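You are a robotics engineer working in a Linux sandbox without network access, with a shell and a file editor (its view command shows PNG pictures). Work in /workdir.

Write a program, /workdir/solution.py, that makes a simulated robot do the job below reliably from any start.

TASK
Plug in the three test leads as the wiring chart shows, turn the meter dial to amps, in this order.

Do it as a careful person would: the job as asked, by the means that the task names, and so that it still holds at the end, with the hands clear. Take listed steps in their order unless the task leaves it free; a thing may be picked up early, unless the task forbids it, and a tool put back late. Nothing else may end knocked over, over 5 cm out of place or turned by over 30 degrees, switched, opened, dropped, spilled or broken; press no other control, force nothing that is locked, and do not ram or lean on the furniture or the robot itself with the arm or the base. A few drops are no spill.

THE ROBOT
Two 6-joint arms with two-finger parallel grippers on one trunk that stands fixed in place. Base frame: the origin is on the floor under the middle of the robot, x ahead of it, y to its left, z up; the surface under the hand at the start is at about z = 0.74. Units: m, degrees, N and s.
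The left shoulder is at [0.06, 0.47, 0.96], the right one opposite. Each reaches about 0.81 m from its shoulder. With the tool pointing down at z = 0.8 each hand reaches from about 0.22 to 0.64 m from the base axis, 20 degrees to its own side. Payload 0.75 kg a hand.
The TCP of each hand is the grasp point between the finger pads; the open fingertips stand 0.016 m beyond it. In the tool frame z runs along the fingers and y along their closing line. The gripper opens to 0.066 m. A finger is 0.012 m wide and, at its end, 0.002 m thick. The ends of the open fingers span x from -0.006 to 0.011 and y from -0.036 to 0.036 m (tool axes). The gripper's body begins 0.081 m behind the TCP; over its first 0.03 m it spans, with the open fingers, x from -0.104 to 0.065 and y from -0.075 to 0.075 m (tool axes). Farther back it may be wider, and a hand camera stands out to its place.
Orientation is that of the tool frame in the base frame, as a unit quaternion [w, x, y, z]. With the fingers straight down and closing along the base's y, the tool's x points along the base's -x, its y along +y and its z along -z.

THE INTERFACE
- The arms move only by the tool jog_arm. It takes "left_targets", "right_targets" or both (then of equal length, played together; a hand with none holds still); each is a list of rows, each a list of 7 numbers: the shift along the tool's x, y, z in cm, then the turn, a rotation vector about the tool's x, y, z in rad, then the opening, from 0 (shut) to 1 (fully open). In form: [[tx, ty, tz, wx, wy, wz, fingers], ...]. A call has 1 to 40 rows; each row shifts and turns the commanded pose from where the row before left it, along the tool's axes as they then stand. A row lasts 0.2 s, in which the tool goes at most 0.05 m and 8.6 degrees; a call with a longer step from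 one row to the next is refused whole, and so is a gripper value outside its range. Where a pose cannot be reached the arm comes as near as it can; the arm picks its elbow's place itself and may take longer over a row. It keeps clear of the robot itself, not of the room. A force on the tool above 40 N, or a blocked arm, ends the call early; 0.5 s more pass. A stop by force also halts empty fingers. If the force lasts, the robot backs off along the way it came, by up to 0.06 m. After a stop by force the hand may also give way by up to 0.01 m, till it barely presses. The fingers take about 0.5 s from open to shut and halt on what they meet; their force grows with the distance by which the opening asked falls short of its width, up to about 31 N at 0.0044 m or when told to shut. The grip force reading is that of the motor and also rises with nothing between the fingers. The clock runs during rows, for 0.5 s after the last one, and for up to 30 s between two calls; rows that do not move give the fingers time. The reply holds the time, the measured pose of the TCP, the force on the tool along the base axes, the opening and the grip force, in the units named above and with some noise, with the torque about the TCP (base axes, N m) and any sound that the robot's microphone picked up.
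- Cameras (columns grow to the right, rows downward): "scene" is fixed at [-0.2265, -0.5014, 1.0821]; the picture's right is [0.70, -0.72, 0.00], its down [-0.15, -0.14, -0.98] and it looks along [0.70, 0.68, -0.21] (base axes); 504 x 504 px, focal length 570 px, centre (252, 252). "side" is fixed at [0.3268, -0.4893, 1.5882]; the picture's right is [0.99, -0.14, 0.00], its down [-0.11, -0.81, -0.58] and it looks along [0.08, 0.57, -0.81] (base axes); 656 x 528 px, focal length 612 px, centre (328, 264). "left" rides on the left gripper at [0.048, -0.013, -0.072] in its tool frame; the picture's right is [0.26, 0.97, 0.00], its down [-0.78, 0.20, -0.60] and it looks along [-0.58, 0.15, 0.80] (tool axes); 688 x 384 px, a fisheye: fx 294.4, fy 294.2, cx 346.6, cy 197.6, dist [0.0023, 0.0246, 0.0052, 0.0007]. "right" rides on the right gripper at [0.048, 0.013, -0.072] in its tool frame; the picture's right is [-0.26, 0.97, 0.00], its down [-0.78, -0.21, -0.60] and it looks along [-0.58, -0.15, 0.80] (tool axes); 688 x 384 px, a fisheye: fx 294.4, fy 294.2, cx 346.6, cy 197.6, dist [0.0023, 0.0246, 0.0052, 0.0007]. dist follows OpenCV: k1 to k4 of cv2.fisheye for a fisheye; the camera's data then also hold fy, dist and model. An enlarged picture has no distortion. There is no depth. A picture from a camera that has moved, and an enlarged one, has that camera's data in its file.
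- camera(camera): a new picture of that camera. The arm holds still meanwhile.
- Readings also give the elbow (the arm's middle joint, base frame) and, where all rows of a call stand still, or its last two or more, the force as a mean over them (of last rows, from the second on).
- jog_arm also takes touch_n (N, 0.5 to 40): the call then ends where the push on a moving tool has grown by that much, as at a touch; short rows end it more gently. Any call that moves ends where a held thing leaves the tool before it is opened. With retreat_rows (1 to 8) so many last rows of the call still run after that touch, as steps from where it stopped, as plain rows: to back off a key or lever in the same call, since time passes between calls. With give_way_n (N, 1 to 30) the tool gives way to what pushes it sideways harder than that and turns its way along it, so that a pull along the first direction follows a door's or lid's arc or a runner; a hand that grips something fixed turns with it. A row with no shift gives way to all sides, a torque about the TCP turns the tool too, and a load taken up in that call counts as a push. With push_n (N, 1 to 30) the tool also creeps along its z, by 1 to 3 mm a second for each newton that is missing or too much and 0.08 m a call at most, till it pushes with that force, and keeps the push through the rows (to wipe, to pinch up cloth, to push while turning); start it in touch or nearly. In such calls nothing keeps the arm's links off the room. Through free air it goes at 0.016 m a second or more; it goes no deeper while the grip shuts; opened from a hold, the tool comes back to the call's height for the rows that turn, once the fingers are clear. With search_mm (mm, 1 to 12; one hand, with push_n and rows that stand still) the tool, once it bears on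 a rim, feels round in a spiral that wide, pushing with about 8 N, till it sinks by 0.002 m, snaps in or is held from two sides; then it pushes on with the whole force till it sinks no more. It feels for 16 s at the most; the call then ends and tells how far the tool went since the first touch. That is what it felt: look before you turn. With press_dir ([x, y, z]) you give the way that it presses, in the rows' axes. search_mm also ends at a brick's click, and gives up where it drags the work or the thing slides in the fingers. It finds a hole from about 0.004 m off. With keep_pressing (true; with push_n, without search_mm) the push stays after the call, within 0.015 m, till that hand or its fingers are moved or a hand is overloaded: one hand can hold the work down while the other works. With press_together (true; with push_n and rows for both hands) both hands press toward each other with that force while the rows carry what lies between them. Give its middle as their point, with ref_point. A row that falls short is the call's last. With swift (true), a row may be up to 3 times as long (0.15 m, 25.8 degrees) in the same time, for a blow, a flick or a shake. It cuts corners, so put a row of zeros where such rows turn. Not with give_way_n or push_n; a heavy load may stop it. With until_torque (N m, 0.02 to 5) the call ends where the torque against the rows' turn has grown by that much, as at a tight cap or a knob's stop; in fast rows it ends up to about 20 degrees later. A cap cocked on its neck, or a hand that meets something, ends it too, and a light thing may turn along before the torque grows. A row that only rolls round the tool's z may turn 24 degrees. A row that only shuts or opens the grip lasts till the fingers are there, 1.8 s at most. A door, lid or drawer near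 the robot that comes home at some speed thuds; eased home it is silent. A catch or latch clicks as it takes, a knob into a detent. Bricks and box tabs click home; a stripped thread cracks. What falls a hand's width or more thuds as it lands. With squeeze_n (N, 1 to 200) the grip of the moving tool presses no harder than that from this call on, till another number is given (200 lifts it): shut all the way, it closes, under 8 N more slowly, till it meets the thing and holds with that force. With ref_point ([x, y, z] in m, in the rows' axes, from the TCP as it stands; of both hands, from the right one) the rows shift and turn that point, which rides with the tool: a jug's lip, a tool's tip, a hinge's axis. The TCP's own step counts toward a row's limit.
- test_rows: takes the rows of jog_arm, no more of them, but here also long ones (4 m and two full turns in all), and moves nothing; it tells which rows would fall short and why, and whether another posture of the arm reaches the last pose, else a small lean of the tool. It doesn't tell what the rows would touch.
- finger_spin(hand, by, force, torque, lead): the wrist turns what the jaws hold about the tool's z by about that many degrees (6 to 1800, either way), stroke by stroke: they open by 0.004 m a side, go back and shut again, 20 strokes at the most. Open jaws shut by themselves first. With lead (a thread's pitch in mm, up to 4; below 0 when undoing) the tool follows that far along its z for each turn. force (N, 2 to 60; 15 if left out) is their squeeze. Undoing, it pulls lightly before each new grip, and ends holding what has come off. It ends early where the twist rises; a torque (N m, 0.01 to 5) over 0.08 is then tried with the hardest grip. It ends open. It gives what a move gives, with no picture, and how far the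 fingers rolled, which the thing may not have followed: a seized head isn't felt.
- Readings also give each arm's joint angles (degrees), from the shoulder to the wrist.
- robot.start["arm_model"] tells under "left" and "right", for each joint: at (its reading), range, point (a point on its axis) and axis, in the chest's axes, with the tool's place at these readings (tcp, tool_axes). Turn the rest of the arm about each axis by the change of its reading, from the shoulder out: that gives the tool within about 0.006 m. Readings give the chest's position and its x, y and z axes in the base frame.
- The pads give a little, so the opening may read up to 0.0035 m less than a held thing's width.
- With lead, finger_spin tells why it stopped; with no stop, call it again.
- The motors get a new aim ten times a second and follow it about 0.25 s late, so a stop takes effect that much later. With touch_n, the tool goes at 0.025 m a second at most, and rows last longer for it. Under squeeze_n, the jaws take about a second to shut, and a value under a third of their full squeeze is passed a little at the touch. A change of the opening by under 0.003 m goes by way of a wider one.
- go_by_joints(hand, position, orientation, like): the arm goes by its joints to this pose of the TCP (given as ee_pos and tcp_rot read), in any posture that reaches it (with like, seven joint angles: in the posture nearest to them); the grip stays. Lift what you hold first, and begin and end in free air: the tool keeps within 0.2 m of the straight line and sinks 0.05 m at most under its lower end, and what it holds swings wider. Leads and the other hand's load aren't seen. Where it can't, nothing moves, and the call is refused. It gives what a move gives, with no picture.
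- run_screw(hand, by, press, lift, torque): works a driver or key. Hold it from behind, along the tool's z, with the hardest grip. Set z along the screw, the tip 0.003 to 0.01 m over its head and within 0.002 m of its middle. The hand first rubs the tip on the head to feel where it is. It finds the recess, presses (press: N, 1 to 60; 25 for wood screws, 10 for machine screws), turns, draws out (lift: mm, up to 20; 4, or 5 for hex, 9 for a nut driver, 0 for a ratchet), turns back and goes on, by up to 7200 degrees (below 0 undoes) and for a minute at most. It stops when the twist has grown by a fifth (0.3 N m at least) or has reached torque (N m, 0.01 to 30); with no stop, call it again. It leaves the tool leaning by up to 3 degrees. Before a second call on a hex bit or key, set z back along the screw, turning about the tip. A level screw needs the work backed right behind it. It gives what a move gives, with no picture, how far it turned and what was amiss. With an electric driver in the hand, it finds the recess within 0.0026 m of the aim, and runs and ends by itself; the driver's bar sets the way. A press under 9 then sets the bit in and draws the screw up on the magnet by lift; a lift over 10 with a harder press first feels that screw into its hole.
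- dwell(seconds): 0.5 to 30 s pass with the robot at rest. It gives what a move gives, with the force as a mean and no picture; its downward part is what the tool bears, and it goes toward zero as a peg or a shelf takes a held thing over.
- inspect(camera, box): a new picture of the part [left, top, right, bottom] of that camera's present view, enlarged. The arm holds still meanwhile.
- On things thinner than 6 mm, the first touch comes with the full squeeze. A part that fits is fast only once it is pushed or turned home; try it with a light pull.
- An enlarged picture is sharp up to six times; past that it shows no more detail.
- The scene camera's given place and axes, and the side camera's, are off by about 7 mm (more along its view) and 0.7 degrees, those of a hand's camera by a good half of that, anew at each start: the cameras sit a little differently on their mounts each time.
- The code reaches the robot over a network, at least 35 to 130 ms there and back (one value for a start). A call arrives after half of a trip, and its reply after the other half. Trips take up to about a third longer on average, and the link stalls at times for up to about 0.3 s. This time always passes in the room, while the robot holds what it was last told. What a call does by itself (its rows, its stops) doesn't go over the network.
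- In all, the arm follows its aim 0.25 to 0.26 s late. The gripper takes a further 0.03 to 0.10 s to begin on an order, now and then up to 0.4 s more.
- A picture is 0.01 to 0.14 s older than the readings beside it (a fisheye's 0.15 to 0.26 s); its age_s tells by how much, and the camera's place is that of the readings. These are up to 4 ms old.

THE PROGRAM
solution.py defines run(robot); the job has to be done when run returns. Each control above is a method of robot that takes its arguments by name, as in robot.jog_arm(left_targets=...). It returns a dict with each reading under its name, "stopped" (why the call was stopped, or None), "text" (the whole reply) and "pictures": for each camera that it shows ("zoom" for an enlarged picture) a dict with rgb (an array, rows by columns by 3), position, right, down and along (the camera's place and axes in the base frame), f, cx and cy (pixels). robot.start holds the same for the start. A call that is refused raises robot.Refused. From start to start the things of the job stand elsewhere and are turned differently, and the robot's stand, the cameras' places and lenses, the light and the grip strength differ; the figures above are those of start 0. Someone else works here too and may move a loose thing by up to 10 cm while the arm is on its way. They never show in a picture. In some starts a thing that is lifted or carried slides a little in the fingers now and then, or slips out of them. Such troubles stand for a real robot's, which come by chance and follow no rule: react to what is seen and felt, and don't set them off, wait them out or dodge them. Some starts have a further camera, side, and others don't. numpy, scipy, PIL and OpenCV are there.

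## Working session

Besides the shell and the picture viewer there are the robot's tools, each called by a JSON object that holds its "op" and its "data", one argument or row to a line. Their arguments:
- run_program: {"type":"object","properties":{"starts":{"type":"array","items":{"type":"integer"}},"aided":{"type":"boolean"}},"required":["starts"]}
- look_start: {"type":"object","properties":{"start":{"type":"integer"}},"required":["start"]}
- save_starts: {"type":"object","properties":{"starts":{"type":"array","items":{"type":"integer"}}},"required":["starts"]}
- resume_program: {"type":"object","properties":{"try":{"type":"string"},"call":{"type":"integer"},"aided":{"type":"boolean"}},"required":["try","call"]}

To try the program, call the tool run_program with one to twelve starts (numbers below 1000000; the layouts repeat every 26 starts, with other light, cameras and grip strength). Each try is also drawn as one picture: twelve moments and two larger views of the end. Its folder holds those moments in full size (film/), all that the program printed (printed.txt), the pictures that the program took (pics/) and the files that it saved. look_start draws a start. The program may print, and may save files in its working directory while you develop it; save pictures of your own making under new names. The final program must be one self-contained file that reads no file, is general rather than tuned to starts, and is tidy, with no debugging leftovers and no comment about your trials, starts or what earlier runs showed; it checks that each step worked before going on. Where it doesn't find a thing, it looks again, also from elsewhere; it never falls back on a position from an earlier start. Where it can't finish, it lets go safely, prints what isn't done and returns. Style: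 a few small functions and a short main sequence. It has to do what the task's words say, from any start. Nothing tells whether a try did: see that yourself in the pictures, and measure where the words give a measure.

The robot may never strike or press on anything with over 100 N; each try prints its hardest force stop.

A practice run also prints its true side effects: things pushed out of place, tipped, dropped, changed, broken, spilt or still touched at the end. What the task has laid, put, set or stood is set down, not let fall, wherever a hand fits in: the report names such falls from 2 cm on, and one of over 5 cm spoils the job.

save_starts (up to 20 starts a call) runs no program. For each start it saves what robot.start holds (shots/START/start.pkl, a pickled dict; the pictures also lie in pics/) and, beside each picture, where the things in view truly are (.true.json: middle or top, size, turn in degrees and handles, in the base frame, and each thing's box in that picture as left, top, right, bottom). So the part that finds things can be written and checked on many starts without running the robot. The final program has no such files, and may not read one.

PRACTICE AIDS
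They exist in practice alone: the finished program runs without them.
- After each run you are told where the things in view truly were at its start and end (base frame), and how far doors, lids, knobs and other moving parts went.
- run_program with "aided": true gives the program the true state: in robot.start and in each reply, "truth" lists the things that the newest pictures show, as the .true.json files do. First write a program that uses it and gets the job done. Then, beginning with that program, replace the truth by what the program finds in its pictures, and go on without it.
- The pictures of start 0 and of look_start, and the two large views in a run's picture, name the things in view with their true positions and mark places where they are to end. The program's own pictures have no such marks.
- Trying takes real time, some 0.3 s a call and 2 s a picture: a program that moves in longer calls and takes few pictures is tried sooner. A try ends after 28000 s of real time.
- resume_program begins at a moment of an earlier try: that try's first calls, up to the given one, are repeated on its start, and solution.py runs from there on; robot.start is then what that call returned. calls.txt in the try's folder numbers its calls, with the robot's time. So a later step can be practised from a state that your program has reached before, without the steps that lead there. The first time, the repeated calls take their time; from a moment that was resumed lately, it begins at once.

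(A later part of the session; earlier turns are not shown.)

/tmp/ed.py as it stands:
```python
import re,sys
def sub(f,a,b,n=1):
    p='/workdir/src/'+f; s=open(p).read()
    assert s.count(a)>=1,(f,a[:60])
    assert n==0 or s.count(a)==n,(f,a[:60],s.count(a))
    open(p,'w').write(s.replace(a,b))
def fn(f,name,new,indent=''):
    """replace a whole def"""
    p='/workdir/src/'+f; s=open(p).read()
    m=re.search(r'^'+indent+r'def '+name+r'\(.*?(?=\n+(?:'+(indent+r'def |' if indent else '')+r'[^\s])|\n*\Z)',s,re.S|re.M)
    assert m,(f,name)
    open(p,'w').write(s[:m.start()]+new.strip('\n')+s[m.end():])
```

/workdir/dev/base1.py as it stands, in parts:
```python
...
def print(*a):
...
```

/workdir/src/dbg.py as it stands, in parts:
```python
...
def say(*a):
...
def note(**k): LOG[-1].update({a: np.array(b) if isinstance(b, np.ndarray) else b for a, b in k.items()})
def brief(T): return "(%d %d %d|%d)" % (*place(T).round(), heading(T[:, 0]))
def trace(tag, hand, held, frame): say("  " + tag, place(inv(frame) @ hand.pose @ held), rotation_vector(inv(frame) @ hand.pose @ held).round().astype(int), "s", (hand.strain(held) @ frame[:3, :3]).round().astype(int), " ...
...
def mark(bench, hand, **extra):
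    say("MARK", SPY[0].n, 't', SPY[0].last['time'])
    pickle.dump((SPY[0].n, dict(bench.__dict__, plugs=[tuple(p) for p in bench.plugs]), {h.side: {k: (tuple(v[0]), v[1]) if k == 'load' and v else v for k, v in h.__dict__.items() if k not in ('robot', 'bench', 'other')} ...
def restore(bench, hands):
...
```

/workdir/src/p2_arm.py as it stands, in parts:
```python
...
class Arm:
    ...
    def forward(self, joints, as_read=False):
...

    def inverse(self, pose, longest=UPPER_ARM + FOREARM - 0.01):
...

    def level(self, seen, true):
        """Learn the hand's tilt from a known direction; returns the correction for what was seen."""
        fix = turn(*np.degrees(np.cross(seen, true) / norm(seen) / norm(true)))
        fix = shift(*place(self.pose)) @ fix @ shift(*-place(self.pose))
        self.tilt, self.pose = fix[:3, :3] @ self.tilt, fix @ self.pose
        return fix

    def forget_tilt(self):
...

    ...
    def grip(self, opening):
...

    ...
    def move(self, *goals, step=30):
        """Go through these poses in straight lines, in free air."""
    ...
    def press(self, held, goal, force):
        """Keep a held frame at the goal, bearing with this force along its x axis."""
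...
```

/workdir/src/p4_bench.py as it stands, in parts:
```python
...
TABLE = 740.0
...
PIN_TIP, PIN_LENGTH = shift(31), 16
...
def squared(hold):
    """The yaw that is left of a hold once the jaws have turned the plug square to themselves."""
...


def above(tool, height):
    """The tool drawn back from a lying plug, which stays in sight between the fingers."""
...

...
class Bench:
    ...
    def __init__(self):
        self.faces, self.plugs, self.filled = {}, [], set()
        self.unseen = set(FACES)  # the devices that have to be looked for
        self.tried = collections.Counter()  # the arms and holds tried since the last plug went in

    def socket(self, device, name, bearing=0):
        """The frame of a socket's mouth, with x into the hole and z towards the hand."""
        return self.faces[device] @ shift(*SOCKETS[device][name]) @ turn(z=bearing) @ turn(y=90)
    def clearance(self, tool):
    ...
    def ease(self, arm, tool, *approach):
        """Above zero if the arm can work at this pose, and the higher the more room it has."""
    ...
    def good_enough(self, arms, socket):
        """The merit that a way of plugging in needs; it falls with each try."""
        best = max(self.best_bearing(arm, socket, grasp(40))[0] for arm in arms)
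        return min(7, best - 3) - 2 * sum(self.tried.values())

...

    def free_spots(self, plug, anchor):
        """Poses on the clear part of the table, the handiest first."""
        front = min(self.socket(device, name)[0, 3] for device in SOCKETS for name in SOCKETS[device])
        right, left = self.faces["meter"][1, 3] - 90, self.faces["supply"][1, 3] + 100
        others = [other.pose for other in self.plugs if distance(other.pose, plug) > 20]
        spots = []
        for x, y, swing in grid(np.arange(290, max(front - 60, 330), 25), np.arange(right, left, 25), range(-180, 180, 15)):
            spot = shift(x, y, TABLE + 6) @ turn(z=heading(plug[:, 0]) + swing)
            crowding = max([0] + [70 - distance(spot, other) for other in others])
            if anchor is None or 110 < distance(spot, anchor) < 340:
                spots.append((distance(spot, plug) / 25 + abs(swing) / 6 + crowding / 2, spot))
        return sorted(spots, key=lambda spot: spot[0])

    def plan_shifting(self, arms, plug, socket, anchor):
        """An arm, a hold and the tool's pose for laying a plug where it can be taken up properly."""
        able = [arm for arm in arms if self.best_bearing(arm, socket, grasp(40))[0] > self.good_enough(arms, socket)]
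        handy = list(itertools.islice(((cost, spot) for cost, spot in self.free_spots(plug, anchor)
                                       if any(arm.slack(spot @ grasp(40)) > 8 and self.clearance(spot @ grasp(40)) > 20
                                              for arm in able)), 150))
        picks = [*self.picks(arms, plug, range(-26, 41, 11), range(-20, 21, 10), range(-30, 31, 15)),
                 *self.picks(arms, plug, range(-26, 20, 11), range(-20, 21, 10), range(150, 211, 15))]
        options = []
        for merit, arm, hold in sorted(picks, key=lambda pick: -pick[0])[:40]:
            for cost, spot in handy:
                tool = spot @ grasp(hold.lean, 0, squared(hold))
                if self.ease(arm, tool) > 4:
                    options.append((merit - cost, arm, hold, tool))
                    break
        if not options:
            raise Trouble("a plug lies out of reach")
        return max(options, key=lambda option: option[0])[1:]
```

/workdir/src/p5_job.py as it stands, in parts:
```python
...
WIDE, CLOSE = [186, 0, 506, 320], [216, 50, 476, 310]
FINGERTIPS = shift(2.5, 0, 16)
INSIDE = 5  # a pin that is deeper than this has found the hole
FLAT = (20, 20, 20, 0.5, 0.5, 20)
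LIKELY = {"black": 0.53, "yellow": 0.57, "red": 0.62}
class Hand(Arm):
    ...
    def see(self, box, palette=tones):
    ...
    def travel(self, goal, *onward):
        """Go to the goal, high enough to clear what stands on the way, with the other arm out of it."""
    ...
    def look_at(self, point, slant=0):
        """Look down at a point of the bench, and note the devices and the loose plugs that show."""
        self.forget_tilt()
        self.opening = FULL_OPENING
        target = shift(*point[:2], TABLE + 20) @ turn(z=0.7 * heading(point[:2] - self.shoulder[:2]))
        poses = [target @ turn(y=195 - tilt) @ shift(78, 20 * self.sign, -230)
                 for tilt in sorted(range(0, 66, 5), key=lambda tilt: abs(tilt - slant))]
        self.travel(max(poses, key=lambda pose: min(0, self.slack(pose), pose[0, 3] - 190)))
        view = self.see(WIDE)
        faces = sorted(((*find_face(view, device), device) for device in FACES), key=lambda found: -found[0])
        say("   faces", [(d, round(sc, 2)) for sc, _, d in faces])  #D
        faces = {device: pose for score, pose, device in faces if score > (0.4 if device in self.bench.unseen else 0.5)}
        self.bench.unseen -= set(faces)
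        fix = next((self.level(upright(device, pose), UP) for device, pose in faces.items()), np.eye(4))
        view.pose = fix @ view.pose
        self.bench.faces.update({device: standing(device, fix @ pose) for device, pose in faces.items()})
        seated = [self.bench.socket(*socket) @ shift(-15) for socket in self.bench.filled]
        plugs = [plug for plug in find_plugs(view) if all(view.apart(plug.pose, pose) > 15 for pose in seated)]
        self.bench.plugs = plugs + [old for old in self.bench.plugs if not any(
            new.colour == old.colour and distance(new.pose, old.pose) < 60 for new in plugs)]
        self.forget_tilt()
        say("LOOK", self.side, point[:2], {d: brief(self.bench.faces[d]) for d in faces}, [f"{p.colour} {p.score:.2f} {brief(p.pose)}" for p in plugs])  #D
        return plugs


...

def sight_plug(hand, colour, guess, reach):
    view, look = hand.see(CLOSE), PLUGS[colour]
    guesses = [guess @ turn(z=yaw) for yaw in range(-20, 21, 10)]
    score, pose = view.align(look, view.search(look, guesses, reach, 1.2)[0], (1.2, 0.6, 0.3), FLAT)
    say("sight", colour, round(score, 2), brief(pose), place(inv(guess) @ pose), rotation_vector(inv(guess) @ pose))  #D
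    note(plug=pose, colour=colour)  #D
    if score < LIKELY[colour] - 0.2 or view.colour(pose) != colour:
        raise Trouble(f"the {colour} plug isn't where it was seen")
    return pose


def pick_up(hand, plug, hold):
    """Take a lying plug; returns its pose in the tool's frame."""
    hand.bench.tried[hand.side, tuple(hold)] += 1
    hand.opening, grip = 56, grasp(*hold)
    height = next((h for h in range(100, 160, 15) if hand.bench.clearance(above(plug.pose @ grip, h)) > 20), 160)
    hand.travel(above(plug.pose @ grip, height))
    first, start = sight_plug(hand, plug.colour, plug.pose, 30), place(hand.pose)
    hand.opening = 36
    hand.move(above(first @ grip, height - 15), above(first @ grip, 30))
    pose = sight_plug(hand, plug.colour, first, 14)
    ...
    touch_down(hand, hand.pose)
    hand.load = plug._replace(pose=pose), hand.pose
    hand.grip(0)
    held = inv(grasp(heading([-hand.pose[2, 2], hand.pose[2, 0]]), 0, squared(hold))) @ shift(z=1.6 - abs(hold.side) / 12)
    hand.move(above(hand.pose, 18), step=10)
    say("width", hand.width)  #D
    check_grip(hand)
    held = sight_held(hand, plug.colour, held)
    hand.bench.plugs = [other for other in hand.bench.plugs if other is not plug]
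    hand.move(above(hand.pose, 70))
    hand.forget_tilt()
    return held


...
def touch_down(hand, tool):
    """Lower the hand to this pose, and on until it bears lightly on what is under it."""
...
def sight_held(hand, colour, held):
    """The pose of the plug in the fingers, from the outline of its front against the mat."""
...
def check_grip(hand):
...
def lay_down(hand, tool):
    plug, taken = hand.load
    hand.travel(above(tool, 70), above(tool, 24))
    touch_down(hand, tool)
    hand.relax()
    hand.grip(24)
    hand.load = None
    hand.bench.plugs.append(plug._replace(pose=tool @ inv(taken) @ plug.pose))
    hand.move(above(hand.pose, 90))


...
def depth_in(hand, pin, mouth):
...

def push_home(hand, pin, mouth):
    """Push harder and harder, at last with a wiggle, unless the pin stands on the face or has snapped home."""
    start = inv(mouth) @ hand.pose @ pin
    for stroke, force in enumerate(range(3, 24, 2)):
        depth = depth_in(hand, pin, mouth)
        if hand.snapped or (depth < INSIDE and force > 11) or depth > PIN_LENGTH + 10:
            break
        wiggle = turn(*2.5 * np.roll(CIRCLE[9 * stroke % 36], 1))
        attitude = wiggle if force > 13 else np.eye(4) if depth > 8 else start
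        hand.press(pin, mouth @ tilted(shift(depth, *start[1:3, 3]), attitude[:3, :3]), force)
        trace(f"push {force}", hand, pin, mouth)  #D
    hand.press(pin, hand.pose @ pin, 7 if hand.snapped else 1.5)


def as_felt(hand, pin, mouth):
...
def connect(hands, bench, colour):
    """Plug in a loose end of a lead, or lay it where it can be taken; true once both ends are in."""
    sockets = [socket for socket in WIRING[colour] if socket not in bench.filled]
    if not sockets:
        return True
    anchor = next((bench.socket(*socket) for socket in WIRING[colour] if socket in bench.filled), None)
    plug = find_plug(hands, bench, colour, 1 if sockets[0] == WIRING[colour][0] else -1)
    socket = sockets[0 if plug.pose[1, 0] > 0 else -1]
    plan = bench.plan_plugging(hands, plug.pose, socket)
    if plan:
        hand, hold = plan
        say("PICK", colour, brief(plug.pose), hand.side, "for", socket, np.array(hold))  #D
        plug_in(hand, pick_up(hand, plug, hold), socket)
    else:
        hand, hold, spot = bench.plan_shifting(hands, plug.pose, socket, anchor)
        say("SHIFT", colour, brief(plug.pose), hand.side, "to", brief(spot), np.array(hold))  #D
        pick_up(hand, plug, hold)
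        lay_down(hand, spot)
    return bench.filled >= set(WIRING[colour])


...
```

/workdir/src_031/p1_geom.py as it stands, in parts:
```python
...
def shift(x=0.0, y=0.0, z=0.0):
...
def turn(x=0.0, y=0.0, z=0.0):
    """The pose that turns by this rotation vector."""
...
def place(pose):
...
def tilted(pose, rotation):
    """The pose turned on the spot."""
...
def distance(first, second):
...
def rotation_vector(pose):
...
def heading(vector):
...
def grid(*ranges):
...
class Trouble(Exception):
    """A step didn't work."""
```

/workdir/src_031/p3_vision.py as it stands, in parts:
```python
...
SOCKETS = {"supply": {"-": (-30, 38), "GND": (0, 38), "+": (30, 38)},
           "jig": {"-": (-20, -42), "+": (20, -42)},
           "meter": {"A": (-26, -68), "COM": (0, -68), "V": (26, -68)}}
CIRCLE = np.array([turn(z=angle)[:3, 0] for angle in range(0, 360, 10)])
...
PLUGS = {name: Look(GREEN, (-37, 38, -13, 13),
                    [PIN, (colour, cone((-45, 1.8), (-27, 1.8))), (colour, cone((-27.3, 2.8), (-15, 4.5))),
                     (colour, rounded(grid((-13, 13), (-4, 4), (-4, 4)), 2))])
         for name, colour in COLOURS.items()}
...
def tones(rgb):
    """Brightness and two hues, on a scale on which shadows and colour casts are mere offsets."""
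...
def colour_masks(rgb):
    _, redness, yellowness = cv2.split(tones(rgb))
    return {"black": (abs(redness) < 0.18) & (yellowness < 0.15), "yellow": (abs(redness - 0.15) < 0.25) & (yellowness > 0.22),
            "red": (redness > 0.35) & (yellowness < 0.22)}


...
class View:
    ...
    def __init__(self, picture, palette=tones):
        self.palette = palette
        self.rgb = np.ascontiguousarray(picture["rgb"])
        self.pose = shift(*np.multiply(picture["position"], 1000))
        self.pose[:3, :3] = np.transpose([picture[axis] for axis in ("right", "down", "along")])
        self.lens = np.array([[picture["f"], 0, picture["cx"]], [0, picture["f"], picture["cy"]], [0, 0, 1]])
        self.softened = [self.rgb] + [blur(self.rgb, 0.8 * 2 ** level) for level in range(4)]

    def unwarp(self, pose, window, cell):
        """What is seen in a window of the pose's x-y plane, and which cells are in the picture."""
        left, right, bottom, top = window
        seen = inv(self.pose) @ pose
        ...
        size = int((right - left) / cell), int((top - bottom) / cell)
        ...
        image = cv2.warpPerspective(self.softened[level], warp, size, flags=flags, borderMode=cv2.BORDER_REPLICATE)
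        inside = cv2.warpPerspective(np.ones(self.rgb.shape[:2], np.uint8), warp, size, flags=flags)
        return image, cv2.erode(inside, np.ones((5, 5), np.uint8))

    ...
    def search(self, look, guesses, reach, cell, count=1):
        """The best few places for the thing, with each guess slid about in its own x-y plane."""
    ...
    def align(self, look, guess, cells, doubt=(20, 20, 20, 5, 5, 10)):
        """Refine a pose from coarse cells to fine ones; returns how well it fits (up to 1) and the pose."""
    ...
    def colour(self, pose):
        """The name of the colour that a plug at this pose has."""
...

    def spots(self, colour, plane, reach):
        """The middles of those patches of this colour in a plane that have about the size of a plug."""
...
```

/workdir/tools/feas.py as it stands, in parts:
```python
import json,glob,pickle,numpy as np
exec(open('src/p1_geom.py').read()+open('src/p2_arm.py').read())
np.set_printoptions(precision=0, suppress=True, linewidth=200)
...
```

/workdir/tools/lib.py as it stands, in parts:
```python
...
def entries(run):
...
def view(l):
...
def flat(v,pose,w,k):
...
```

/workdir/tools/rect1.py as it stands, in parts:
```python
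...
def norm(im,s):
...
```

```bash
cd /workdir; cat > tools/short.sh <<'E'
for d in /workdir/runs/$1*; do echo "== $d"; grep "^PICK\|^SHIFT\|^TROUBLE\|^LOW\|^REGRIP\|^CRASH\|^END\|^ALL\|^touch\|^dial\|False\|^EVENT.*stopped\|^EVENT.*thud\|Error" $d/out.txt | sed "s/[(),']//g; s/  */ /g" | cut -c1-130; done
E
sh tools/short.sh 034
```

```text
== /workdir/runs/034_start26
PICK black 471 285 742|73 left for supply - [ 40. 0. -24.]
PICK black 401 -65 739|-85 left for jig - [ 40. 0. -12.]
PICK yellow 391 367 746|87 left for jig + [40. 0. 0.]
PICK yellow 381 6 750|173 right for meter COM [ 26. -7. -24.]
LOW socket 0.3123203843663121
PICK red 327 365 744|84 left for supply + [40. 0. 0.]
PICK red 314 -140 741|-93 right for meter A [40. 0. 12.]
dial 0.69 moved [ 9.4 3.3 -7.1] [ 0.8 -0.5 -1.4] angle 3.0
dial 0.73 moved [-0.2 0.1 0.3] [0.1 0.1 0.2] angle 135.0
ALL DONE
END t 475.6 rt 512
== /workdir/runs/034_start28
PICK black 314 211 740|108 left for supply - [40. 0. 0.]
SHIFT black 427 -172 739|-91 right to 390 25 757|-91 [-26. 0. 0.]
PICK black 393 -2 737|0 left for jig - [40. 0. 0.]
touch [-1.4 1.8 -1.4]
touch [ 0.2 2.8 -1.3]
touch [-0.6 0.3 -2.4]
SHIFT yellow 387 346 744|88 left to 340 109 757|88 [18. 0. 0.]
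PICK yellow 354 140 768|94 right for jig + [40. 0. 0.]
TROUBLE #219 the plug isnt in the fingers
PICK yellow 354 141 767|81 right for jig + [40. 0. 12.]
REGRIP
REGRIP
REGRIP
RESULT jig + False
TROUBLE #308 the plug didnt go into jig +
PICK yellow 396 -91 739|-133 left for meter COM [33. 14. 24.]
SHIFT yellow 591 -49 769|-146 right to 340 -201 757|168 [-26. 20. 30.]
TROUBLE #417 the yellow plug isnt where it was seen
TROUBLE #475 a plug lies out of reach
CRASH ^^^^^^^^^^^^^^^^^^^^
 if s.last[time] > 950: raise RuntimeErrortoo long
RuntimeError: too long
END t 951.6 rt 1031
== /workdir/runs/034_start33
PICK black 465 301 743|89 left for supply - [ 40. -14. -24.]
EVENT #23 stopped in row 1 left hand: the held thing left the tool; the commanded pose is now the measured one []
REGRIP
PICK black 411 -106 739|-89 left for jig - [40. 7. 0.]
PICK yellow 419 379 748|97 left for jig + [26. 0. 0.]
LOW socket 0.19010205288615104
SHIFT yellow 459 86 743|-108 left to 292 0 757|146 [-15. 10. 0.]
PICK yellow 275 -4 751|155 right for meter COM [40. 0. 0.]
PICK red 303 354 746|92 left for supply + [40. 0. 0.]
PICK red 335 -160 742|-85 right for meter A [40. 0. 0.]
touch [-1.8 -1.1 -0.5]
dial 0.67 moved [ 5.7 -7.8 -9.1] [ 0.7 -0.8 0.5] angle 9.088155711222647e-15
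dial 0.68 moved [-1.1 -0.7 -0.1] [-0.1 0.2 0. ] angle 135.0
ALL DONE
END t 499.1 rt 581
== /workdir/runs/034_start35
PICK black 410 305 742|83 left for supply - [ 40. -14. -24.]
EVENT #21 stopped in row 1 left hand: the held thing left the tool; the commanded pose is now the measured one []
REGRIP
PICK black 378 -97 742|-97 left for jig - [40. 0. 0.]
touch [-1.2 3.1 -2.4]
SHIFT yellow 371 232 747|84 left to 364 95 757|-95 [-26. 0. 180.]
PICK yellow 365 104 755|81 right for jig + [40. 0. 12.]
REGRIP
PICK yellow 351 -185 753|-150 right for meter COM [26. 0. 0.]
LOW socket 0.29553776001504584
PICK red 303 310 743|94 left for supply + [40. 0. 0.]
PICK red 368 -190 744|-81 right for meter A [40. 0. 0.]
dial 0.59 moved [ 14.6 1.8 -10.4] [ 1.4 -1.1 -1.8] angle 5.326941066379903e-15
dial 0.67 moved [ 0.1 -0.2 0.9] [-0.1 -0. 0.3] angle 135.0
ALL DONE
END t 470.8 rt 583
== /workdir/runs/034_start41
PICK black 444 228 740|82 left for supply - [ 40. 0. -24.]
REGRIP
PICK black 365 -164 741|-84 left for jig - [40. 14. 0.]
PICK yellow 350 221 746|87 left for jig + [40. 0. 0.]
PICK yellow 292 -122 750|-167 right for meter COM [33. 0. 12.]
touch [ 0.2 -1.2 -1.3]
touch [ 0.5 -0.7 1.2]
touch [-0.1 -1. -1.8]
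PICK red 274 212 741|94 left for supply + [40. 0. 0.]
PICK red 283 -277 744|-88 right for meter A [40. 0. 0.]
dial 0.53 moved [-4.8 13.6 13.8] [ 2.4 4.6 -1.2] angle 7.048157282133975e-15
dial 0.52 moved [1.7 0.4 1. ] [ 0.3 -0.3 -0.2] angle 135.0
ALL DONE
END t 461.5 rt 501
== /workdir/runs/034_start51
SHIFT black 514 183 743|81 left to 315 174 757|81 [-26. -10. -15.]
PICK black 319 174 743|74 left for supply - [40. 0. 0.]
PICK black 459 -185 743|-68 right for jig - [40. 0. 12.]
SHIFT yellow 400 202 746|83 left to 389 68 757|83 [7. 0. 0.]
PICK yellow 400 81 759|94 right for jig + [40. 0. 0.]
EVENT #178 stopped in row 3 right hand: the held thing left the tool; the commanded pose is now the measured one []
TROUBLE #178 the right arm stopped early
PICK yellow 401 82 760|91 right for jig + [26. -7. 0.]
TROUBLE #215 the plug isnt in the fingers
PICK yellow 404 84 756|76 right for jig + [33. 0. 12.]
touch [ 1.7 -1.6 -1.5]
touch [ 0.9 -1.5 -0.5]
touch [ 1.1 -1.6 -2.8]
touch [-0.1 -1.7 -0. ]
touch [ 0.6 -1.9 -1. ]
touch [ 1.4 -1.4 -6. ]
RESULT jig + False
TROUBLE #352 the plug didnt go into jig +
SHIFT yellow 425 82 754|153 left to 318 -26 757|-41 [ 7. 0. 195.]
EVENT #391 stopped in row 1 left hand: the held thing left the tool; the commanded pose is now the measured one []
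PICK yellow 304 -22 758|129 right for jig + [ 40. 0. -12.]
touch [-0.5 0.2 -0.3]
touch [ 1.3 1.7 -0.5]
PICK yellow 361 -178 759|-119 right for meter COM [33. 0. 0.]
touch [ 0.8 -0.7 -1.3]
PICK red 450 136 739|95 left for supply + [ 33. -14. -12.]
PICK red 341 -265 743|-157 right for meter A [40. 0. 12.]
dial 0.64 moved [-9. 4.9 6. ] [-0.8 2.7 0.8] angle 7.003537731996412e-15
CRASH File "solution.py" line 983 in turn_dial
 if s.last[time] > 950: raise RuntimeErrortoo long
RuntimeError: too long
END t 950.6 rt 1154
```

```bash
cd /workdir && cat > tools/seq.sh <<'E'
# usage: seq.sh RUN FROM TO : the log between two calls, without the moves
awk -v a=$2 -v b=$3 '/^   #/{n=substr($1,2)+0} n>=a&&n<=b' /workdir/runs/$1*/out.txt | grep -v "^   #[0-9]* [lr]\|^   lag\|^   faces\|^MARK${4:+\|$4}" | sed "s/  */ /g" | cut -c1-170
E
sh tools/seq.sh 034_start28 170 310 "^  step\|^  down" | head -80
```

```text
 #171 pic
sight yellow 0.75 (391 338 743|85) [-9.2 4.5 0.9] [ 0. -0.3 -0.4]
tilt [-6.6 3.7 -0.7]
width 10.8
 #182 pic
in hand 0.49 [-0.4 0.6 -0. ] 0.0 free z -3.8
 #196 pic
LOOK left [339.8 116.6] {} ['red 0.21 (240 297 754|94)', 'yellow 0.12 (386 -17 729|-96)', 'yellow 0.09 (354 140 768|94)']
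PICK yellow (354 140 768|94) right for ('jig', '+') [40. 0. 0.]
 #199 pic
sight yellow 0.61 (338 103 763|89) [-36.2 19.1 -5.4] [ 0. -0. -4.7]
 #201 pic
sight yellow 0.54 (327 107 756|90) [ 3.9 10.7 -7.1] [0. 0.1 1.3]
tilt [ 5.1 5.7 -4.4]
width 15.4
TROUBLE #219 the plug isn't in the fingers
 #238 pic
LOOK left [585.1 228.1] {'supply': '(580 216 740|-60)'} []
 #241 pic
LOOK right [546.7 -92.3] {'meter': '(537 -110 776|-90)', 'jig': '(599 25 770|-76)'} []
 #244 pic
LOOK left [354.3 140.3] {} ['red 0.27 (240 296 756|94)', 'yellow 0.09 (354 141 767|81)']
PICK yellow (354 141 767|81) right for ('jig', '+') [40. 0. 12.]
 #247 pic
sight yellow 0.58 (337 103 764|77) [-40. 10.6 -3.2] [ 0. -0. -4.]
 #249 pic
sight yellow 0.55 (326 106 755|79) [ 0.1 11.8 -9.2] [0. 0.2 1.1]
tilt [ 5.3 5.7 -5. ]
width 10.8
 #268 pic
in hand 0.34 [ 2.2 -1.2 0. ] 0.3 free z -5.4
INSERT ('jig', '+') right bearing [ 9. -90.] [ 51. 55. 63. -63. 32. 85.]
 #271 pic
socket 0.66 moved [-1.4 -7.6 -6. ] tilt [3.4 1.6 0. ]
 #274 pic
socket 0.68 moved [0.5 0.4 0.9] tilt [3.7 1.4 0. ]
 push 3 [ 6.7 -0.3 -1.6] [-1 -1 0] s [7 2 3] F [ 6 -5 -6]
 push 5 [ 6.7 -0.4 -1.9] [-1 -1 0] s [12 3 5] F [7 3 2]
 push 7 [ 7. -0.4 -2. ] [-1 -1 0] s [17 4 7] F [10 -2 -4]
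 push 9 [ 6.9 -0.4 -2. ] [-1 -1 0] s [22 5 8] F [11 -4 -5]
 push 11 [ 6.9 -0.2 -1.9] [-1 -2 0] s [27 7 10] F [12 -7 -8]
 push 13 [ 6.9 -0.3 -2.1] [ 0 -1 -1] s [31 8 12] F [12 5 6]
 push 15 [ 7.3 0.5 -1.3] [-1 -2 0] s [36 8 13] F [ 17 -10 -11]
 push 17 [ 7.2 0.1 -3.3] [ 0 0 -3] s [40 9 17] F [15 11 16]
 push 19 [ 5.3 -0.5 -4. ] [ 0 3 -1] s [46 14 18] F [17 7 10]
 push 21 [ 6.3 1.2 -1.3] [-1 0 3] s [49 14 17] F [ 21 -9 -11]
 push 23 [10.3 0.6 -0. ] [-1 -2 1] s [51 12 20] F [23 -4 -4]
REGRIP
 push 3 [16.9 2.8 0.6] [ 0 -1 0] s [ 2 -1 2] F [3 6 6]
 push 5 [21.4 2.2 1.5] [ 0 -1 0] s [7 1 3] F [3 3 4]
 push 7 [28.9 3.3 3.2] [ 0 -1 0] s [9 1 3] F [ 8 -11 -13]
REGRIP
REGRIP
RESULT ('jig', '+') False
 #306 pic
socket 0.47 moved [-0.3 -0.1 0.3] tilt [ 3.6 1.8 -0. ]
pin at [29.7 5.6 1.1] [-0.2 -1.8 0.2]
TROUBLE #308 the plug didn't go into jig +
```

```bash
cd /workdir && python3 tools/ov.py 034_start28 4 320 196f 199f 201f 249f 268f 274f 306f 241f; cp v/o.png v/o1.png; sh tools/seq.sh 034_start51 120 262 "^  step\|^  down\|^  push" | grep -B1 "^sight\|^in hand\|^socket\|^tilt\|^width" | grep -v "^--" | paste -sd' ' | sed 's/#/\n#/g' | cut -c1-170
```

```text
 
#123 pic socket 0.6 moved [-0.2 0.7 0.5] tilt [-2. -2.1 0. ]  
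#131 pic sight yellow 0.76 (398 200 743|83) [-2.1 1.6 -2.9] [-0. -0.2 0.1]  
#133 pic sight yellow 0.75 (398 200 743|83) [-0. 0.2 0.3] [ 0.1 0.1 -0.1] tilt [-0. 0.1 -0. ] width 11.0  
#144 pic in hand 0.44 [-1.5 0.5 -0. ] 0.3 free z -3.1  
#161 pic sight yellow 0.45 (402 83 785|86) [ 1.7 -2.9 25.5] [ 0. -0. -8.1]  
#163 pic sight yellow 0.45 (404 82 777|86) [-1.1 -1.9 -7.4] [ 0. 0. -0.3] tilt [-2.1 -2.6 -0.1]  
#194 pic sight yellow 0.47 (398 87 784|86) [ 4.4 3. 24.3] [-0. -0.1 -5.1]  
#196 pic sight yellow 0.47 (400 87 779|86) [ 0.3 -2.1 -5.1] [ 0. -0.1 0.1] tilt [-0.8 -2.4 -0.4] width 15.5  
#242 pic sight yellow 0.42 (403 89 766|70) [ 3.9 1.7 10.2] [ 0. 0. -5.5]  
#244 pic sight yellow 0.49 (407 86 772|69) [-1.1 -4.3 5.3] [ 0. 0. -1.3] tilt [-2.1 -3.2 -0. ] width 11.0  
#262 pic in hand 0.43 [2. 0.2 0. ] -0.1 free z 1.2
```

```bash
cd /workdir && python3 tools/ov.py 034_start51 4 320 158f 161f 163f 262f;python3 -c "
import cv2,numpy as np
cv2.imwrite('v/o.png',np.vstack([cv2.imread('v/o1.png'),cv2.imread('v/o.png')]))"
```

```text
(no output)
```

View /workdir/v/o.png

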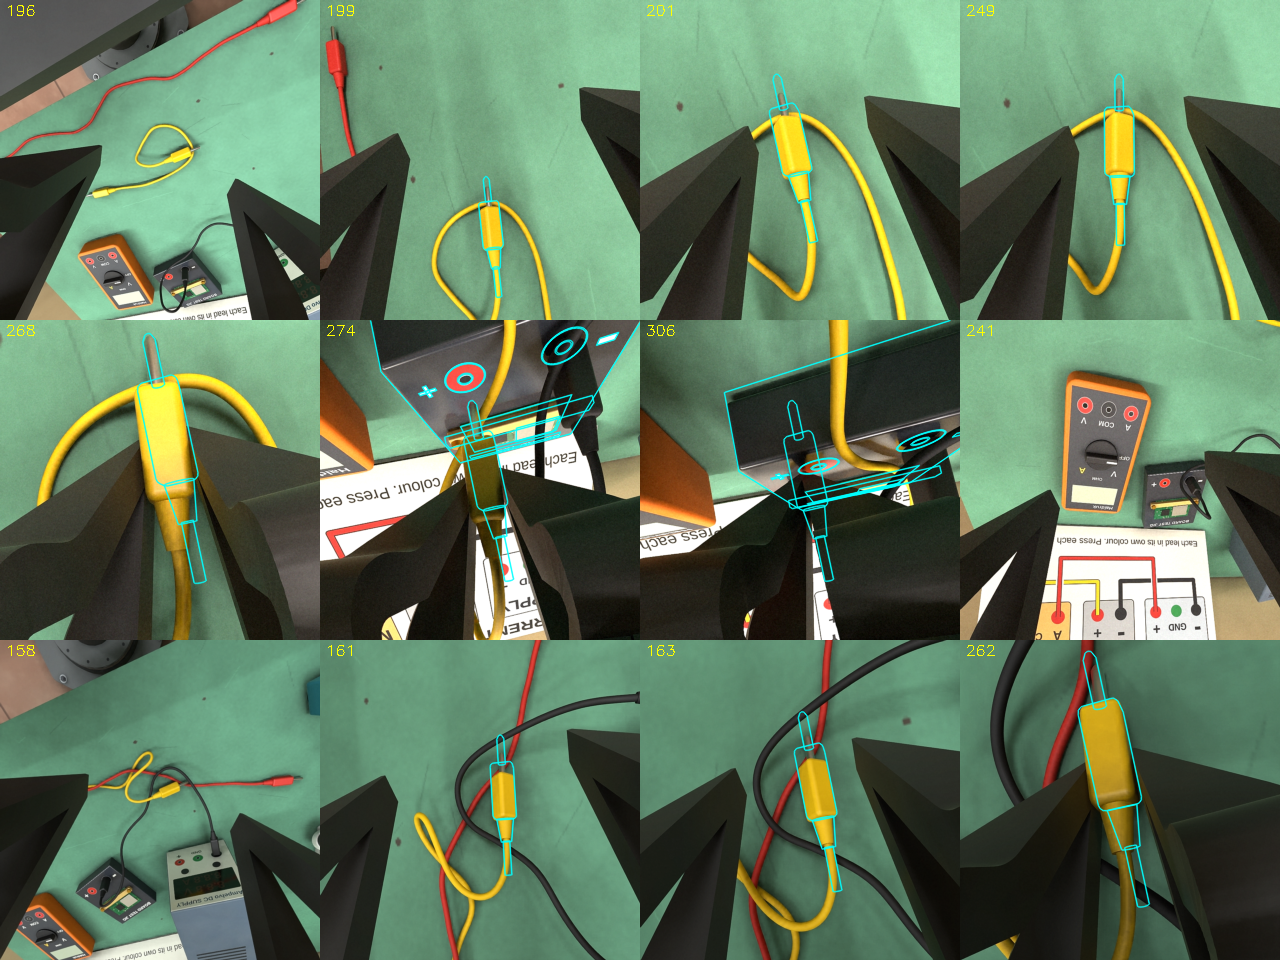

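```bash
cd /workdir && cat > tools/pitch.py <<'E'
from lib import *
for run in sorted(sum([glob.glob('runs/'+a+'*') for a in sys.argv[1:]],[])):
    out=[];cur=[]
    for l in entries(run):
        if 'plug' not in l: continue
        s=l['args']['camera'];w=l['state'][s+'_width']*1000
        v=view(l);v.pose=l['pose'];look=PLUGS[l['colour']]
        if w>45: cur=[l['colour'][0]+str(l['n'])];out.append(cur)
        if w>20:
            r=[v.align(look,l['plug']@turn(y=p),(1.2,.6,.3),(20,20,20,.5,15,20)) for p in (0,25)]
            sc,P=max(r,key=lambda x:x[0]); cur.append('%d(%d)'%(np.degrees(np.arcsin(-P[2,0])),100*(sc-v.align(look,l['plug'],(.3,),FLAT)[0])))
    print(run[5:],' | '.join(' '.join(c) for c in out))
E
python3 tools/pitch.py 034 031_start0 031_start7; for r in 28:88:106 35:68:84 41:170:215; do IFS=: read a b c <<< "$r"; echo == $a; sh tools/seq.sh 034_start$a $b $c "pic\|^  push [579]" | sed -n '/^INSERT/,$p' | head -24; done
```

```text
031_start0 b9 -1(0) 0(0) | b57 11(0) 13(0) | y112 15(1) 9(0) | y154 25(0) 15(0) | r197 11(0) 3(0) | r243 15(0) 6(1) | r289 18(3) 14(7) | r335 20(5) 16(9) | r381 27(7) 22(9) | r429 16(7) 5(2)
031_start7 b9 3(0) -2(0) | b68 12(0) 17(1) | y124 21(1) 16(1) | y179 19(0) 9(0) | y218 20(3) 12(2) | r278 17(0) 5(1) | r325 10(0) 2(0) | r370 27(6) 26(13) | r415 46(22) 39(10)
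034_start26 b19 1(0) -3(0) | b75 11(0) 2(0) | y120 16(1) 1(1) | y166 28(0) 4(0) | r210 11(0) 2(0) | r255 11(0) 1(0)
034_start28 b9 13(0) 15(0) | b53 -5(4) -3(0) | b84 0(0) 2(1) | y169 21(1) 0(0) | y199 33(1) 24(8) | y247 -3(0) 24(9) | y327 21(0) 7(0) | y417 6(3)
034_start33 b13 1(0) 0(0) | b71 11(0) 9(0) | y113 17(1) 11(0) | y153 -3(0) -2(0) | y184 22(0) 7(0) | r228 12(0) 6(0) | r272 4(0) 2(0)
034_start35 b13 10(1) 0(0) | b72 9(0) 9(0) | y123 -1(0) -1(0) | y152 9(2) 2(1) | y207 31(2) 10(3) | r249 14(1) 5(2) | r295 1(0) 2(0)
034_start41 b9 0(1) 5(2) | b72 -2(0) -3(0) | y114 13(0) 6(0) | y158 16(0) 8(-1) | r244 4(0) 2(0) | r291 12(0) 6(0)
034_start51 b13 -2(1) 0(0) | b42 8(0) 4(1) | b86 3(0) 0(2) | y131 40(0) 0(0) | y161 33(10) 33(9) | y194 -18(5) -13(6) | y242 47(20) -12(2) | y378 32(18) 28(7) | y416 39(12) 35(10) | y514 20(-1) 6(-1) | r569 11(0) 2(2) | r618 8(0) 1(0)
== 28
INSERT ('jig', '-') left bearing [ 9. -110.] [ 51. 54. 64. -55. 41. 82.]
socket 0.84 moved [-4.5 17.5 2.7] tilt [0.1 2.7 0. ]
socket 0.62 moved [0.4 2. 1.7] tilt [0.2 2.6 0. ]
 step [-3.8 -0.5 -0.8] [ 0 -1 1] s [0 0 1] F [ 4 8 -9]
== 35
== 41
INSERT ('meter', 'COM') right bearing [ 11. -90.] [ 53. 32. 115. -103. 41. 140.]
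socket 0.66 moved [ 5.8 14.3 2.5] tilt [ 0.2 -3.8 0. ]
socket 0.75 moved [-0.2 -0. 1.1] tilt [-0.1 -3.5 0. ]
 step [-4. -0.4 -1.2] [ 1 0 -1] s [0 1 1] F [ 5 -6 -5]
 step [-2.7 -0.2 -0.8] [0 0 0] s [1 0 1] F [ 4 -4 -2]
 step [ 0.2 -0.1 0.4] [ 0 -1 1] s [1 0 0] F [ 5 -6 -4]
 step [ 0.5 -0.8 -0.6] [0 0 0] s [3 1 1] F [ 9 -6 -5]
 step [ 0.5 -0.9 -0.9] [0 0 1] s [5 2 2] F [ 9 -7 -6]
 push 3 [ 0.6 -0.9 -0.7] [0 0 1] s [4 2 2] F [10 -8 -7]
 push 11 [ 0.7 -1.2 -1.1] [0 0 1] s [14 6 7] F [14 -2 -4]
touch [ 0.2 -1.2 -1.3]
socket 0.75 moved [ 0.5 -0.1 -0.2] tilt [-0. -3.4 0. ]
 step [-3. 1.4 1.6] [0 0 0] s [ 0 -1 -1] F [ 5 -3 -2]
 step [-0.5 -1.2 -0.8] [-1 1 0] s [-1 0 -1] F [ 5 -2 -1]
 step [ 0.1 -1.7 -0.5] [-1 1 0] s [1 1 0] F [8 0 2]
 step [ 0.2 -1.5 -0.3] [-1 1 0] s [4 3 0] F [ 8 0 -1]
 push 3 [ 0.2 -1.5 0.5] [-1 1 0] s [4 1 2] F [7 0 1]
 push 11 [ 0.5 -1.5 0.5] [-1 1 0] s [13 6 7] F [14 1 1]
touch [ 0.5 -0.7 1.2]
socket 0.74 moved [-0.3 0. -0.1] tilt [-0.1 -3.5 0. ]
 step [-4.9 0.4 -0.6] [ 1 0 -1] s [0 0 0] F [ 4 -7 -6]
 step [-2.9 -1.2 0.1] [1 0 0] s [0 1 0] F [ 4 -6 -4]
 step [-1. -0.3 0.7] [0 0 0] s [ 1 2 -1] F [ 4 -6 -2]
 step [-0.1 -0.4 -0.2] [0 0 1] s [ 3 2 -1] F [10 -7 -8]
```

```bash
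cd /workdir && cat > /tmp/e3.py <<'E'
from ed import *
fn('p4_bench.py','grasp','''
def grasp(lean, side=0, yaw=0, pitch=0):
    """The tool's pose on a plug whose pin points along x, with the fingertips down on the table.

    The tool leans over the cable, so that its camera sees the pin. A plug with a pitch rests on its pin's tip.
    """
    depth = max(0, 0.65 * pitch - 4) / np.cos(np.radians(lean - pitch)) - 10 - abs(lean - pitch) / 12
    return shift(-5 - pitch / 8) @ turn(z=yaw) @ turn(x=side) @ turn(y=-lean) @ turn(x=180) @ shift(z=depth)


def pitch_of(plug):
    return np.degrees(np.arcsin(-plug[2, 0]))


def unrolled(plug):
    return shift(*place(plug)) @ turn(z=heading(plug[:, 0])) @ turn(y=pitch_of(plug))
''')
sub('p4_bench.py','return min(7, best - 3)','return min(5, best - 3)')
sub('p4_bench.py','''        self.tried = collections.Counter()  # the arms and holds tried since the last plug went in
''','''        self.tried = collections.Counter()  # the arms and holds tried since the last plug went in
        self.fumbles = 0  # the grips that have failed in a row
        self.view = None  # the last look at the table
''')
fn('p4_bench.py','free_spots','''
    def free_spots(self, plug, anchor):
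        """Poses for a plug on the table with their costs: best where the mat is bare and the lead can swing round flat."""
        front = min(self.socket(device, name)[0, 3] for device in SOCKETS for name in SOCKETS[device])
        right, left = self.faces["meter"][1, 3] - 90, self.faces["supply"][1, 3] + 100
        spots = []
        for x, y, swing in grid(np.arange(265, max(front - 60, 330), 25), np.arange(right, left, 25), range(-180, 180, 15)):
            spot = shift(x, y, TABLE + 6) @ turn(z=heading(plug[:, 0]) + swing)
            from_pivot = place(shift(150) @ inv(plug) @ spot)[:2]
            slack = np.interp(from_pivot[0], (50, 150), (1, 0.3))
            buckling = slack * abs(swing - heading(from_pivot)) / 5 + max(0, 110 - norm(from_pivot)) / 4
            if anchor is None or 110 < distance(spot, anchor) < 340:
                spots.append((distance(spot, plug) / 25 + buckling + min(15, 200 * self.view.covered(spot)), spot))
        return sorted(spots, key=lambda spot: spot[0])
''','    ')
sub('p3_vision.py','''            "red": (redness > 0.35) & (yellowness < 0.22)}''','''            "red": (redness > 0.35) & (yellowness < 0.22)}''')
sub('p3_vision.py','''    def spots(self, colour''','''    def covered(self, pose):
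        """The share of a plug's surroundings at this pose in which the green mat doesn't show."""
        image, inside = self.unwarp(pose, (-40, 36, -22, 22), 2)
        return 1 - np.mean((tones(image)[..., 1] < -0.2) * inside)

    def spots(self, colour''')
sub('p3_vision.py','''        self.softened = [self.rgb]''','''        self.whole = np.ones(self.rgb.shape[:2], np.uint8)
        self.softened = [self.rgb]''')
sub('p3_vision.py','''cv2.warpPerspective(np.ones(self.rgb.shape[:2], np.uint8), warp''','''cv2.warpPerspective(self.whole, warp''')
sub('p5_job.py','''        view.pose = fix @ view.pose
''','''        view.pose, self.bench.view = fix @ view.pose, view
''')
sub('p5_job.py','INSIDE = 5 ','INSIDE = 8 ')
fn('p5_job.py','sight_plug','''
def sight_plug(hand, colour, guess, reach, pitches):
    """Find a lying plug from close by, trying these pitches too, since its lead may hold its tail up."""
    view, look, cells = hand.see(CLOSE), PLUGS[colour], (1.2, 0.6, 0.3)
    guesses = [tilted(guess, turn(z=yaw)[:3, :3]) for yaw in range(-20, 21, 10)]
    fits = [view.align(look, view.search(look, guesses, reach, 1.2)[0], cells, FLAT)]
    for pitch in pitches:
        score, pose = view.align(look, fits[0][1] @ turn(y=pitch - pitch_of(guess)), cells, (20, 20, 20, 0.5, 15, 20))
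        if 8 < pitch_of(pose) < 50:
            fits.append((score - 0.04, pose))
    score, pose = max(fits, key=lambda fit: fit[0])
    say("sight", colour, round(score, 2), brief(pose), place(inv(guess) @ pose), rotation_vector(inv(guess) @ pose))  #D
    if pitch_of(pose) > 5: say("PITCH", round(pitch_of(pose)), [round(f[0], 2) for f in fits])  #D
    note(plug=pose, colour=colour)  #D
    if score < LIKELY[colour] - 0.2 or view.colour(pose) != colour:
        raise Trouble(f"the {colour} plug isn't where it was seen")
    return unrolled(pose)
''')
fn('p5_job.py','pick_up','''
def straddle(hand, plug, hold, pitches=()):
    """Set the fingertips down on either side of a lying plug; returns its pitch."""
    def tool(pose):
        return pose @ grasp(*hold, pitch_of(pose))

    hand.bench.tried[hand.side, tuple(hold)] += 1
    hand.opening = 56
    height = next((h for h in range(100, 160, 15) if hand.bench.clearance(above(tool(plug.pose), h)) > 20), 160)
    hand.travel(above(tool(plug.pose), height))
    first, start = sight_plug(hand, plug.colour, plug.pose, 30, pitches), place(hand.pose)
    hand.opening = 36
    hand.move(above(tool(first), height - 15), above(tool(first), 30))
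    pose = sight_plug(hand, plug.colour, first, 14, pitches)
    if pitch_of(pose) > 5:
        hand.move(above(tool(pose), 28))
        pose = sight_plug(hand, plug.colour, pose, 14, ())
    else:
        way = place(hand.pose) - start
        pose[:3, 3] = place(hand.level(place(first) - place(pose) + way, way) @ pose)
    say("tilt", rotation_vector(hand.tilt))  #D
    hand.opening = 22 + 0.35 * abs(hold.yaw - squared(hold))
    hand.move(above(tool(pose), 14), step=10)
    touch_down(hand, tool(pose))
    hand.load = plug._replace(pose=pose), hand.pose
    return pitch_of(pose)


def lift(hand, plug):
    hand.bench.fumbles += 1
    hand.grip(0)
    hand.move(above(hand.pose, 18), step=10)
    say("width", hand.width)  #D
    check_grip(hand)
    hand.bench.fumbles = 0
    hand.bench.plugs = [other for other in hand.bench.plugs if other is not plug]


def pick_up(hand, plug, hold):
    """Take a lying plug deep between the fingers; returns its pose in the tool's frame."""
    pitch = straddle(hand, plug, hold, (20, 40))
    hand.grip(15 + 0.15 * abs(hold.yaw))  # The fingers slip off whatever lies beside the plug, and can then reach the table.
    touch_down(hand, hand.pose)
    lean = heading([-hand.pose[2, 2], hand.pose[2, 0]]) + pitch
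    lift(hand, plug)
    held = sight_held(hand, plug.colour, inv(grasp(lean, pitch=pitch)) @ shift(z=1.6 - abs(hold.side) / 12))
    hand.move(above(hand.pose, 70))
    hand.forget_tilt()
    return held


def shift_plug(hand, plug, hold, tool):
    """Take a plug by its top, above any lead that lies beside it, and lay it down with the tool at this pose."""
    straddle(hand, plug, hold)
    hand.move(shift(z=3.5) @ hand.pose)
    lift(hand, plug)
    hand.forget_tilt()
    lay_down(hand, tool)
''')
sub('p5_job.py','hand.travel(above(tool, 70), above(tool, 24))','hand.travel(above(tool, 55), above(tool, 24))')
sub('p5_job.py','''        hand, hold, spot = bench.plan_shifting(hands, plug.pose, socket, anchor)
''','''        hand, _, spot = bench.plan_shifting(hands, plug.pose, socket, anchor)
        hand.look_at(place(spot))
        hand, hold, spot = bench.plan_shifting(hands, plug.pose, socket, anchor, bench.view)
''')
sub('p4_bench.py','def free_spots(self, plug, anchor):','def free_spots(self, plug, anchor, view):')
sub('p4_bench.py','''                spots.append((distance(spot, plug) / 25 + buckling + min(15, 200 * self.view.covered(spot)), spot))''','''                clutter = min(15, 200 * view.covered(spot)) if view else 0
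                spots.append((abs(distance(spot, plug) - 50) / 25 + buckling + clutter, spot))''')
sub('p4_bench.py','def plan_shifting(self, arms, plug, socket, anchor):','def plan_shifting(self, arms, plug, socket, anchor, view=None):')
sub('p4_bench.py','self.free_spots(plug, anchor)','self.free_spots(plug, anchor, view)')
sub('p5_job.py','''        pick_up(hand, plug, hold)
        lay_down(hand, spot)''','''        shift_plug(hand, plug, hold, spot)''')
sub('p5_job.py','''    if plan:
''','''    if plan and bench.fumbles % 2 == 0:
''')
sub('p5_job.py','''if other is not plug]''','''if other.colour != plug.colour or distance(other.pose, plug.pose) > 40]''')
fn('p5_job.py','push_home','''
def push_home(hand, pin, mouth):
    """Push harder and harder, at last with a wiggle, until the pin snaps home; give up if it stands on the face."""
    start, depths = inv(mouth) @ hand.pose @ pin, {}
    for stroke, force in enumerate(range(3, 24, 2)):
        depth = depths[force] = depth_in(hand, pin, mouth)
        if hand.snapped or depth > PIN_LENGTH + 10 or (force > 11 and depth < np.clip(depths[7] + 1.2, 4, INSIDE)):
            break
        wiggle = turn(*2.5 * np.roll(CIRCLE[9 * stroke % 36], 1))
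        attitude = wiggle if force > 13 else np.eye(4) if depth > INSIDE else start
        hand.press(pin, mouth @ tilted(shift(depth, *start[1:3, 3]), attitude[:3, :3]), force)
        trace(f"push {force}", hand, pin, mouth)  #D
    hand.press(pin, hand.pose @ pin, 7 if hand.snapped else 1.5)
''')
sub('dbg.py',"dict(bench.__dict__, plugs","dict(bench.__dict__, view=None, plugs")
E
cd /tmp && python3 e3.py && cd /workdir && sed -i 's/distance(T,ps\[0\]),\[round.*for x in A\]))/distance(T,ps[0]),"(%d %d|%d)->(%d %d|%d)"%(*place(ps[0])[:2],heading(ps[0][:,0]),*place(T)[:2],heading((T@inv(grasp(h.lean,0,squared(h))))[:,0]))))/' tools/plan.py && python3 tools/plan.py 2 7 9 14 15 23 25; cat > /tmp/a.py <<'E'
import sys; sys.path.insert(0,'tools')
from lib import *
ims=[]
for run in sorted(glob.glob('runs/034*')):
    L=[l for l in entries(run) if l['args']['box']==WIDE and 'face' not in l and 'dial' not in l]
    for l in (L[4],L[-2]):
        v=view(l); m=tones(v.softened[2])[...,1]<-0.2
        im=v.rgb[...,::-1].copy(); im[~m]=im[~m]//2+np.uint8([100,0,100]); ims.append(cv2.resize(im,(210,210),interpolation=cv2.INTER_AREA))
cv2.imwrite('v/o.png',np.vstack([np.hstack(ims[0::2]),np.hstack(ims[1::2])]))
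E
python3 /tmp/a.py
```

```text
2 2 l40,0,0 m14 b90 | r40,0,12 m6 b-80 | SHIFT l40,0,0 d487 (383 340|85)->(269 -134|-109) | r26,14,24 m11 b-90 | l40,14,24 m14 b90 | r40,-14,-24 m8 b-120
7 1 l40,-14,-24 m12 b80 | l40,0,24 m10 b-110 | l33,0,-24 m0 b-120 | SHIFT r-26,0,-15 d91 (468 4|-90)->(415 -70|-29) | l40,0,0 m13 b90 | r40,0,0 m7 b-100
9 2 l40,-14,-24 m14 b90 | l40,0,0 m10 b-110 | SHIFT l40,0,0 d388 (369 239|85)->(269 -136|-109) | r40,0,0 m12 b-90 | l40,0,0 m14 b90 | r40,0,0 m8 b-110
14 1 SHIFT l-26,0,0 d178 (510 415|77)->(339 363|107) | l26,0,0 m11 b-90 | l40,0,0 m12 b-90 | r40,0,-12 m12 b-90 | l40,0,24 m9 b60 | r40,0,0 m6 b-90
15 1 l40,-7,-24 m10 b70 | r40,0,0 m6 b-50 | l40,0,0 m7 b-80 | r40,0,0 m11 b-100 | l40,0,12 m12 b80 | r40,0,0 m8 b-120
23 1 l40,-14,-24 m14 b90 | r40,0,0 m11 b-90 | SHIFT l-26,0,180 d328 (344 215|90)->(359 -113|-59) | r40,0,0 m10 b-110 | l40,14,24 m14 b90 | r40,-7,-12 m8 b-120
25 2 SHIFT l-15,-10,-15 d75 (513 187|81)->(438 179|51) | r40,0,12 m10 b-110 | SHIFT l7,0,0 d134 (398 205|83)->(290 124|98) | r40,0,0 m10 b-110 | l40,0,-12 m12 b80 | r40,0,0 m8 b-120
```

View /workdir/v/o.png

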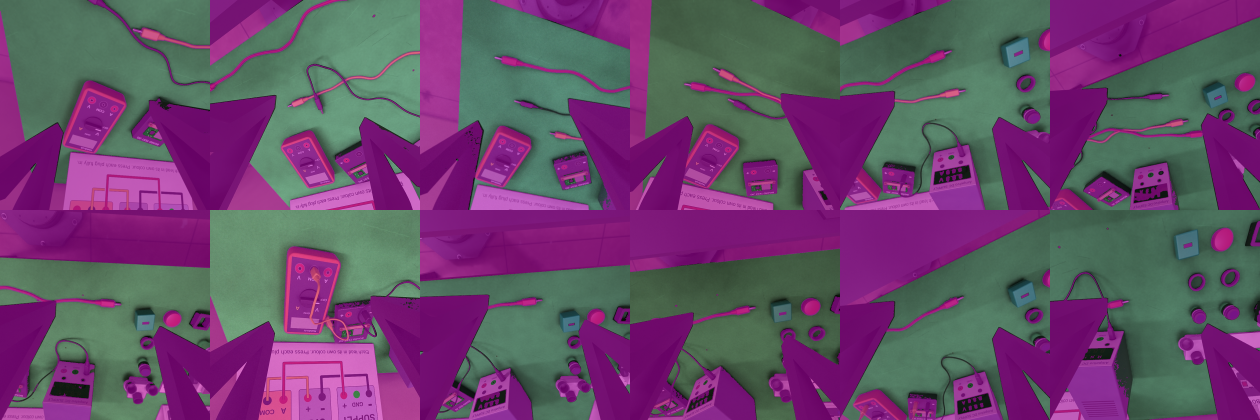

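```bash
cd /workdir && cat > /tmp/e4.py <<'E'
from ed import *
sub('p2_arm.py','''    def level(self''','''    def turns_short_way(self, start, goal):
        halfway = self.forward((self.inverse(start) + self.inverse(goal)) / 2)
        return halfway[:, 1] @ (start + goal)[:, 1] > 0

    def level(self''')
sub('p4_bench.py','if self.ease(arm, tool) > 4:','if self.ease(arm, tool) > 4 and arm.turns_short_way(plug @ grasp(*hold), tool):')
E
cd /tmp && python3 e4.py && cd /workdir && python3 tools/plan.py 2 7 9 14 23 25 | tr '|' '\n' | grep -A2 SHIFT | paste -sd'|' | sed 's/SHIFT/\n/g'; sed -i 's/\^LOW\\|/^LOW\\|^PITCH\\|/' tools/short.sh; sh tools/build.sh
```

```text
 
 l40,0,0 d487 (383 340|85)->(269 -134|-109) |--| 
 r-26,0,-15 d91 (468 4|-90)->(415 -70|-29) |--| 
 l40,0,0 d388 (369 239|85)->(269 -136|-109) |--|14 1 
 l-26,0,0 d178 (510 415|77)->(339 363|107) |--| 
 l-26,0,180 d328 (344 215|90)->(359 -113|-59) |--|25 2 
 l-15,-10,-15 d75 (513 187|81)->(438 179|51) |--| 
 l7,0,0 d134 (398 205|83)->(290 124|98) 
```

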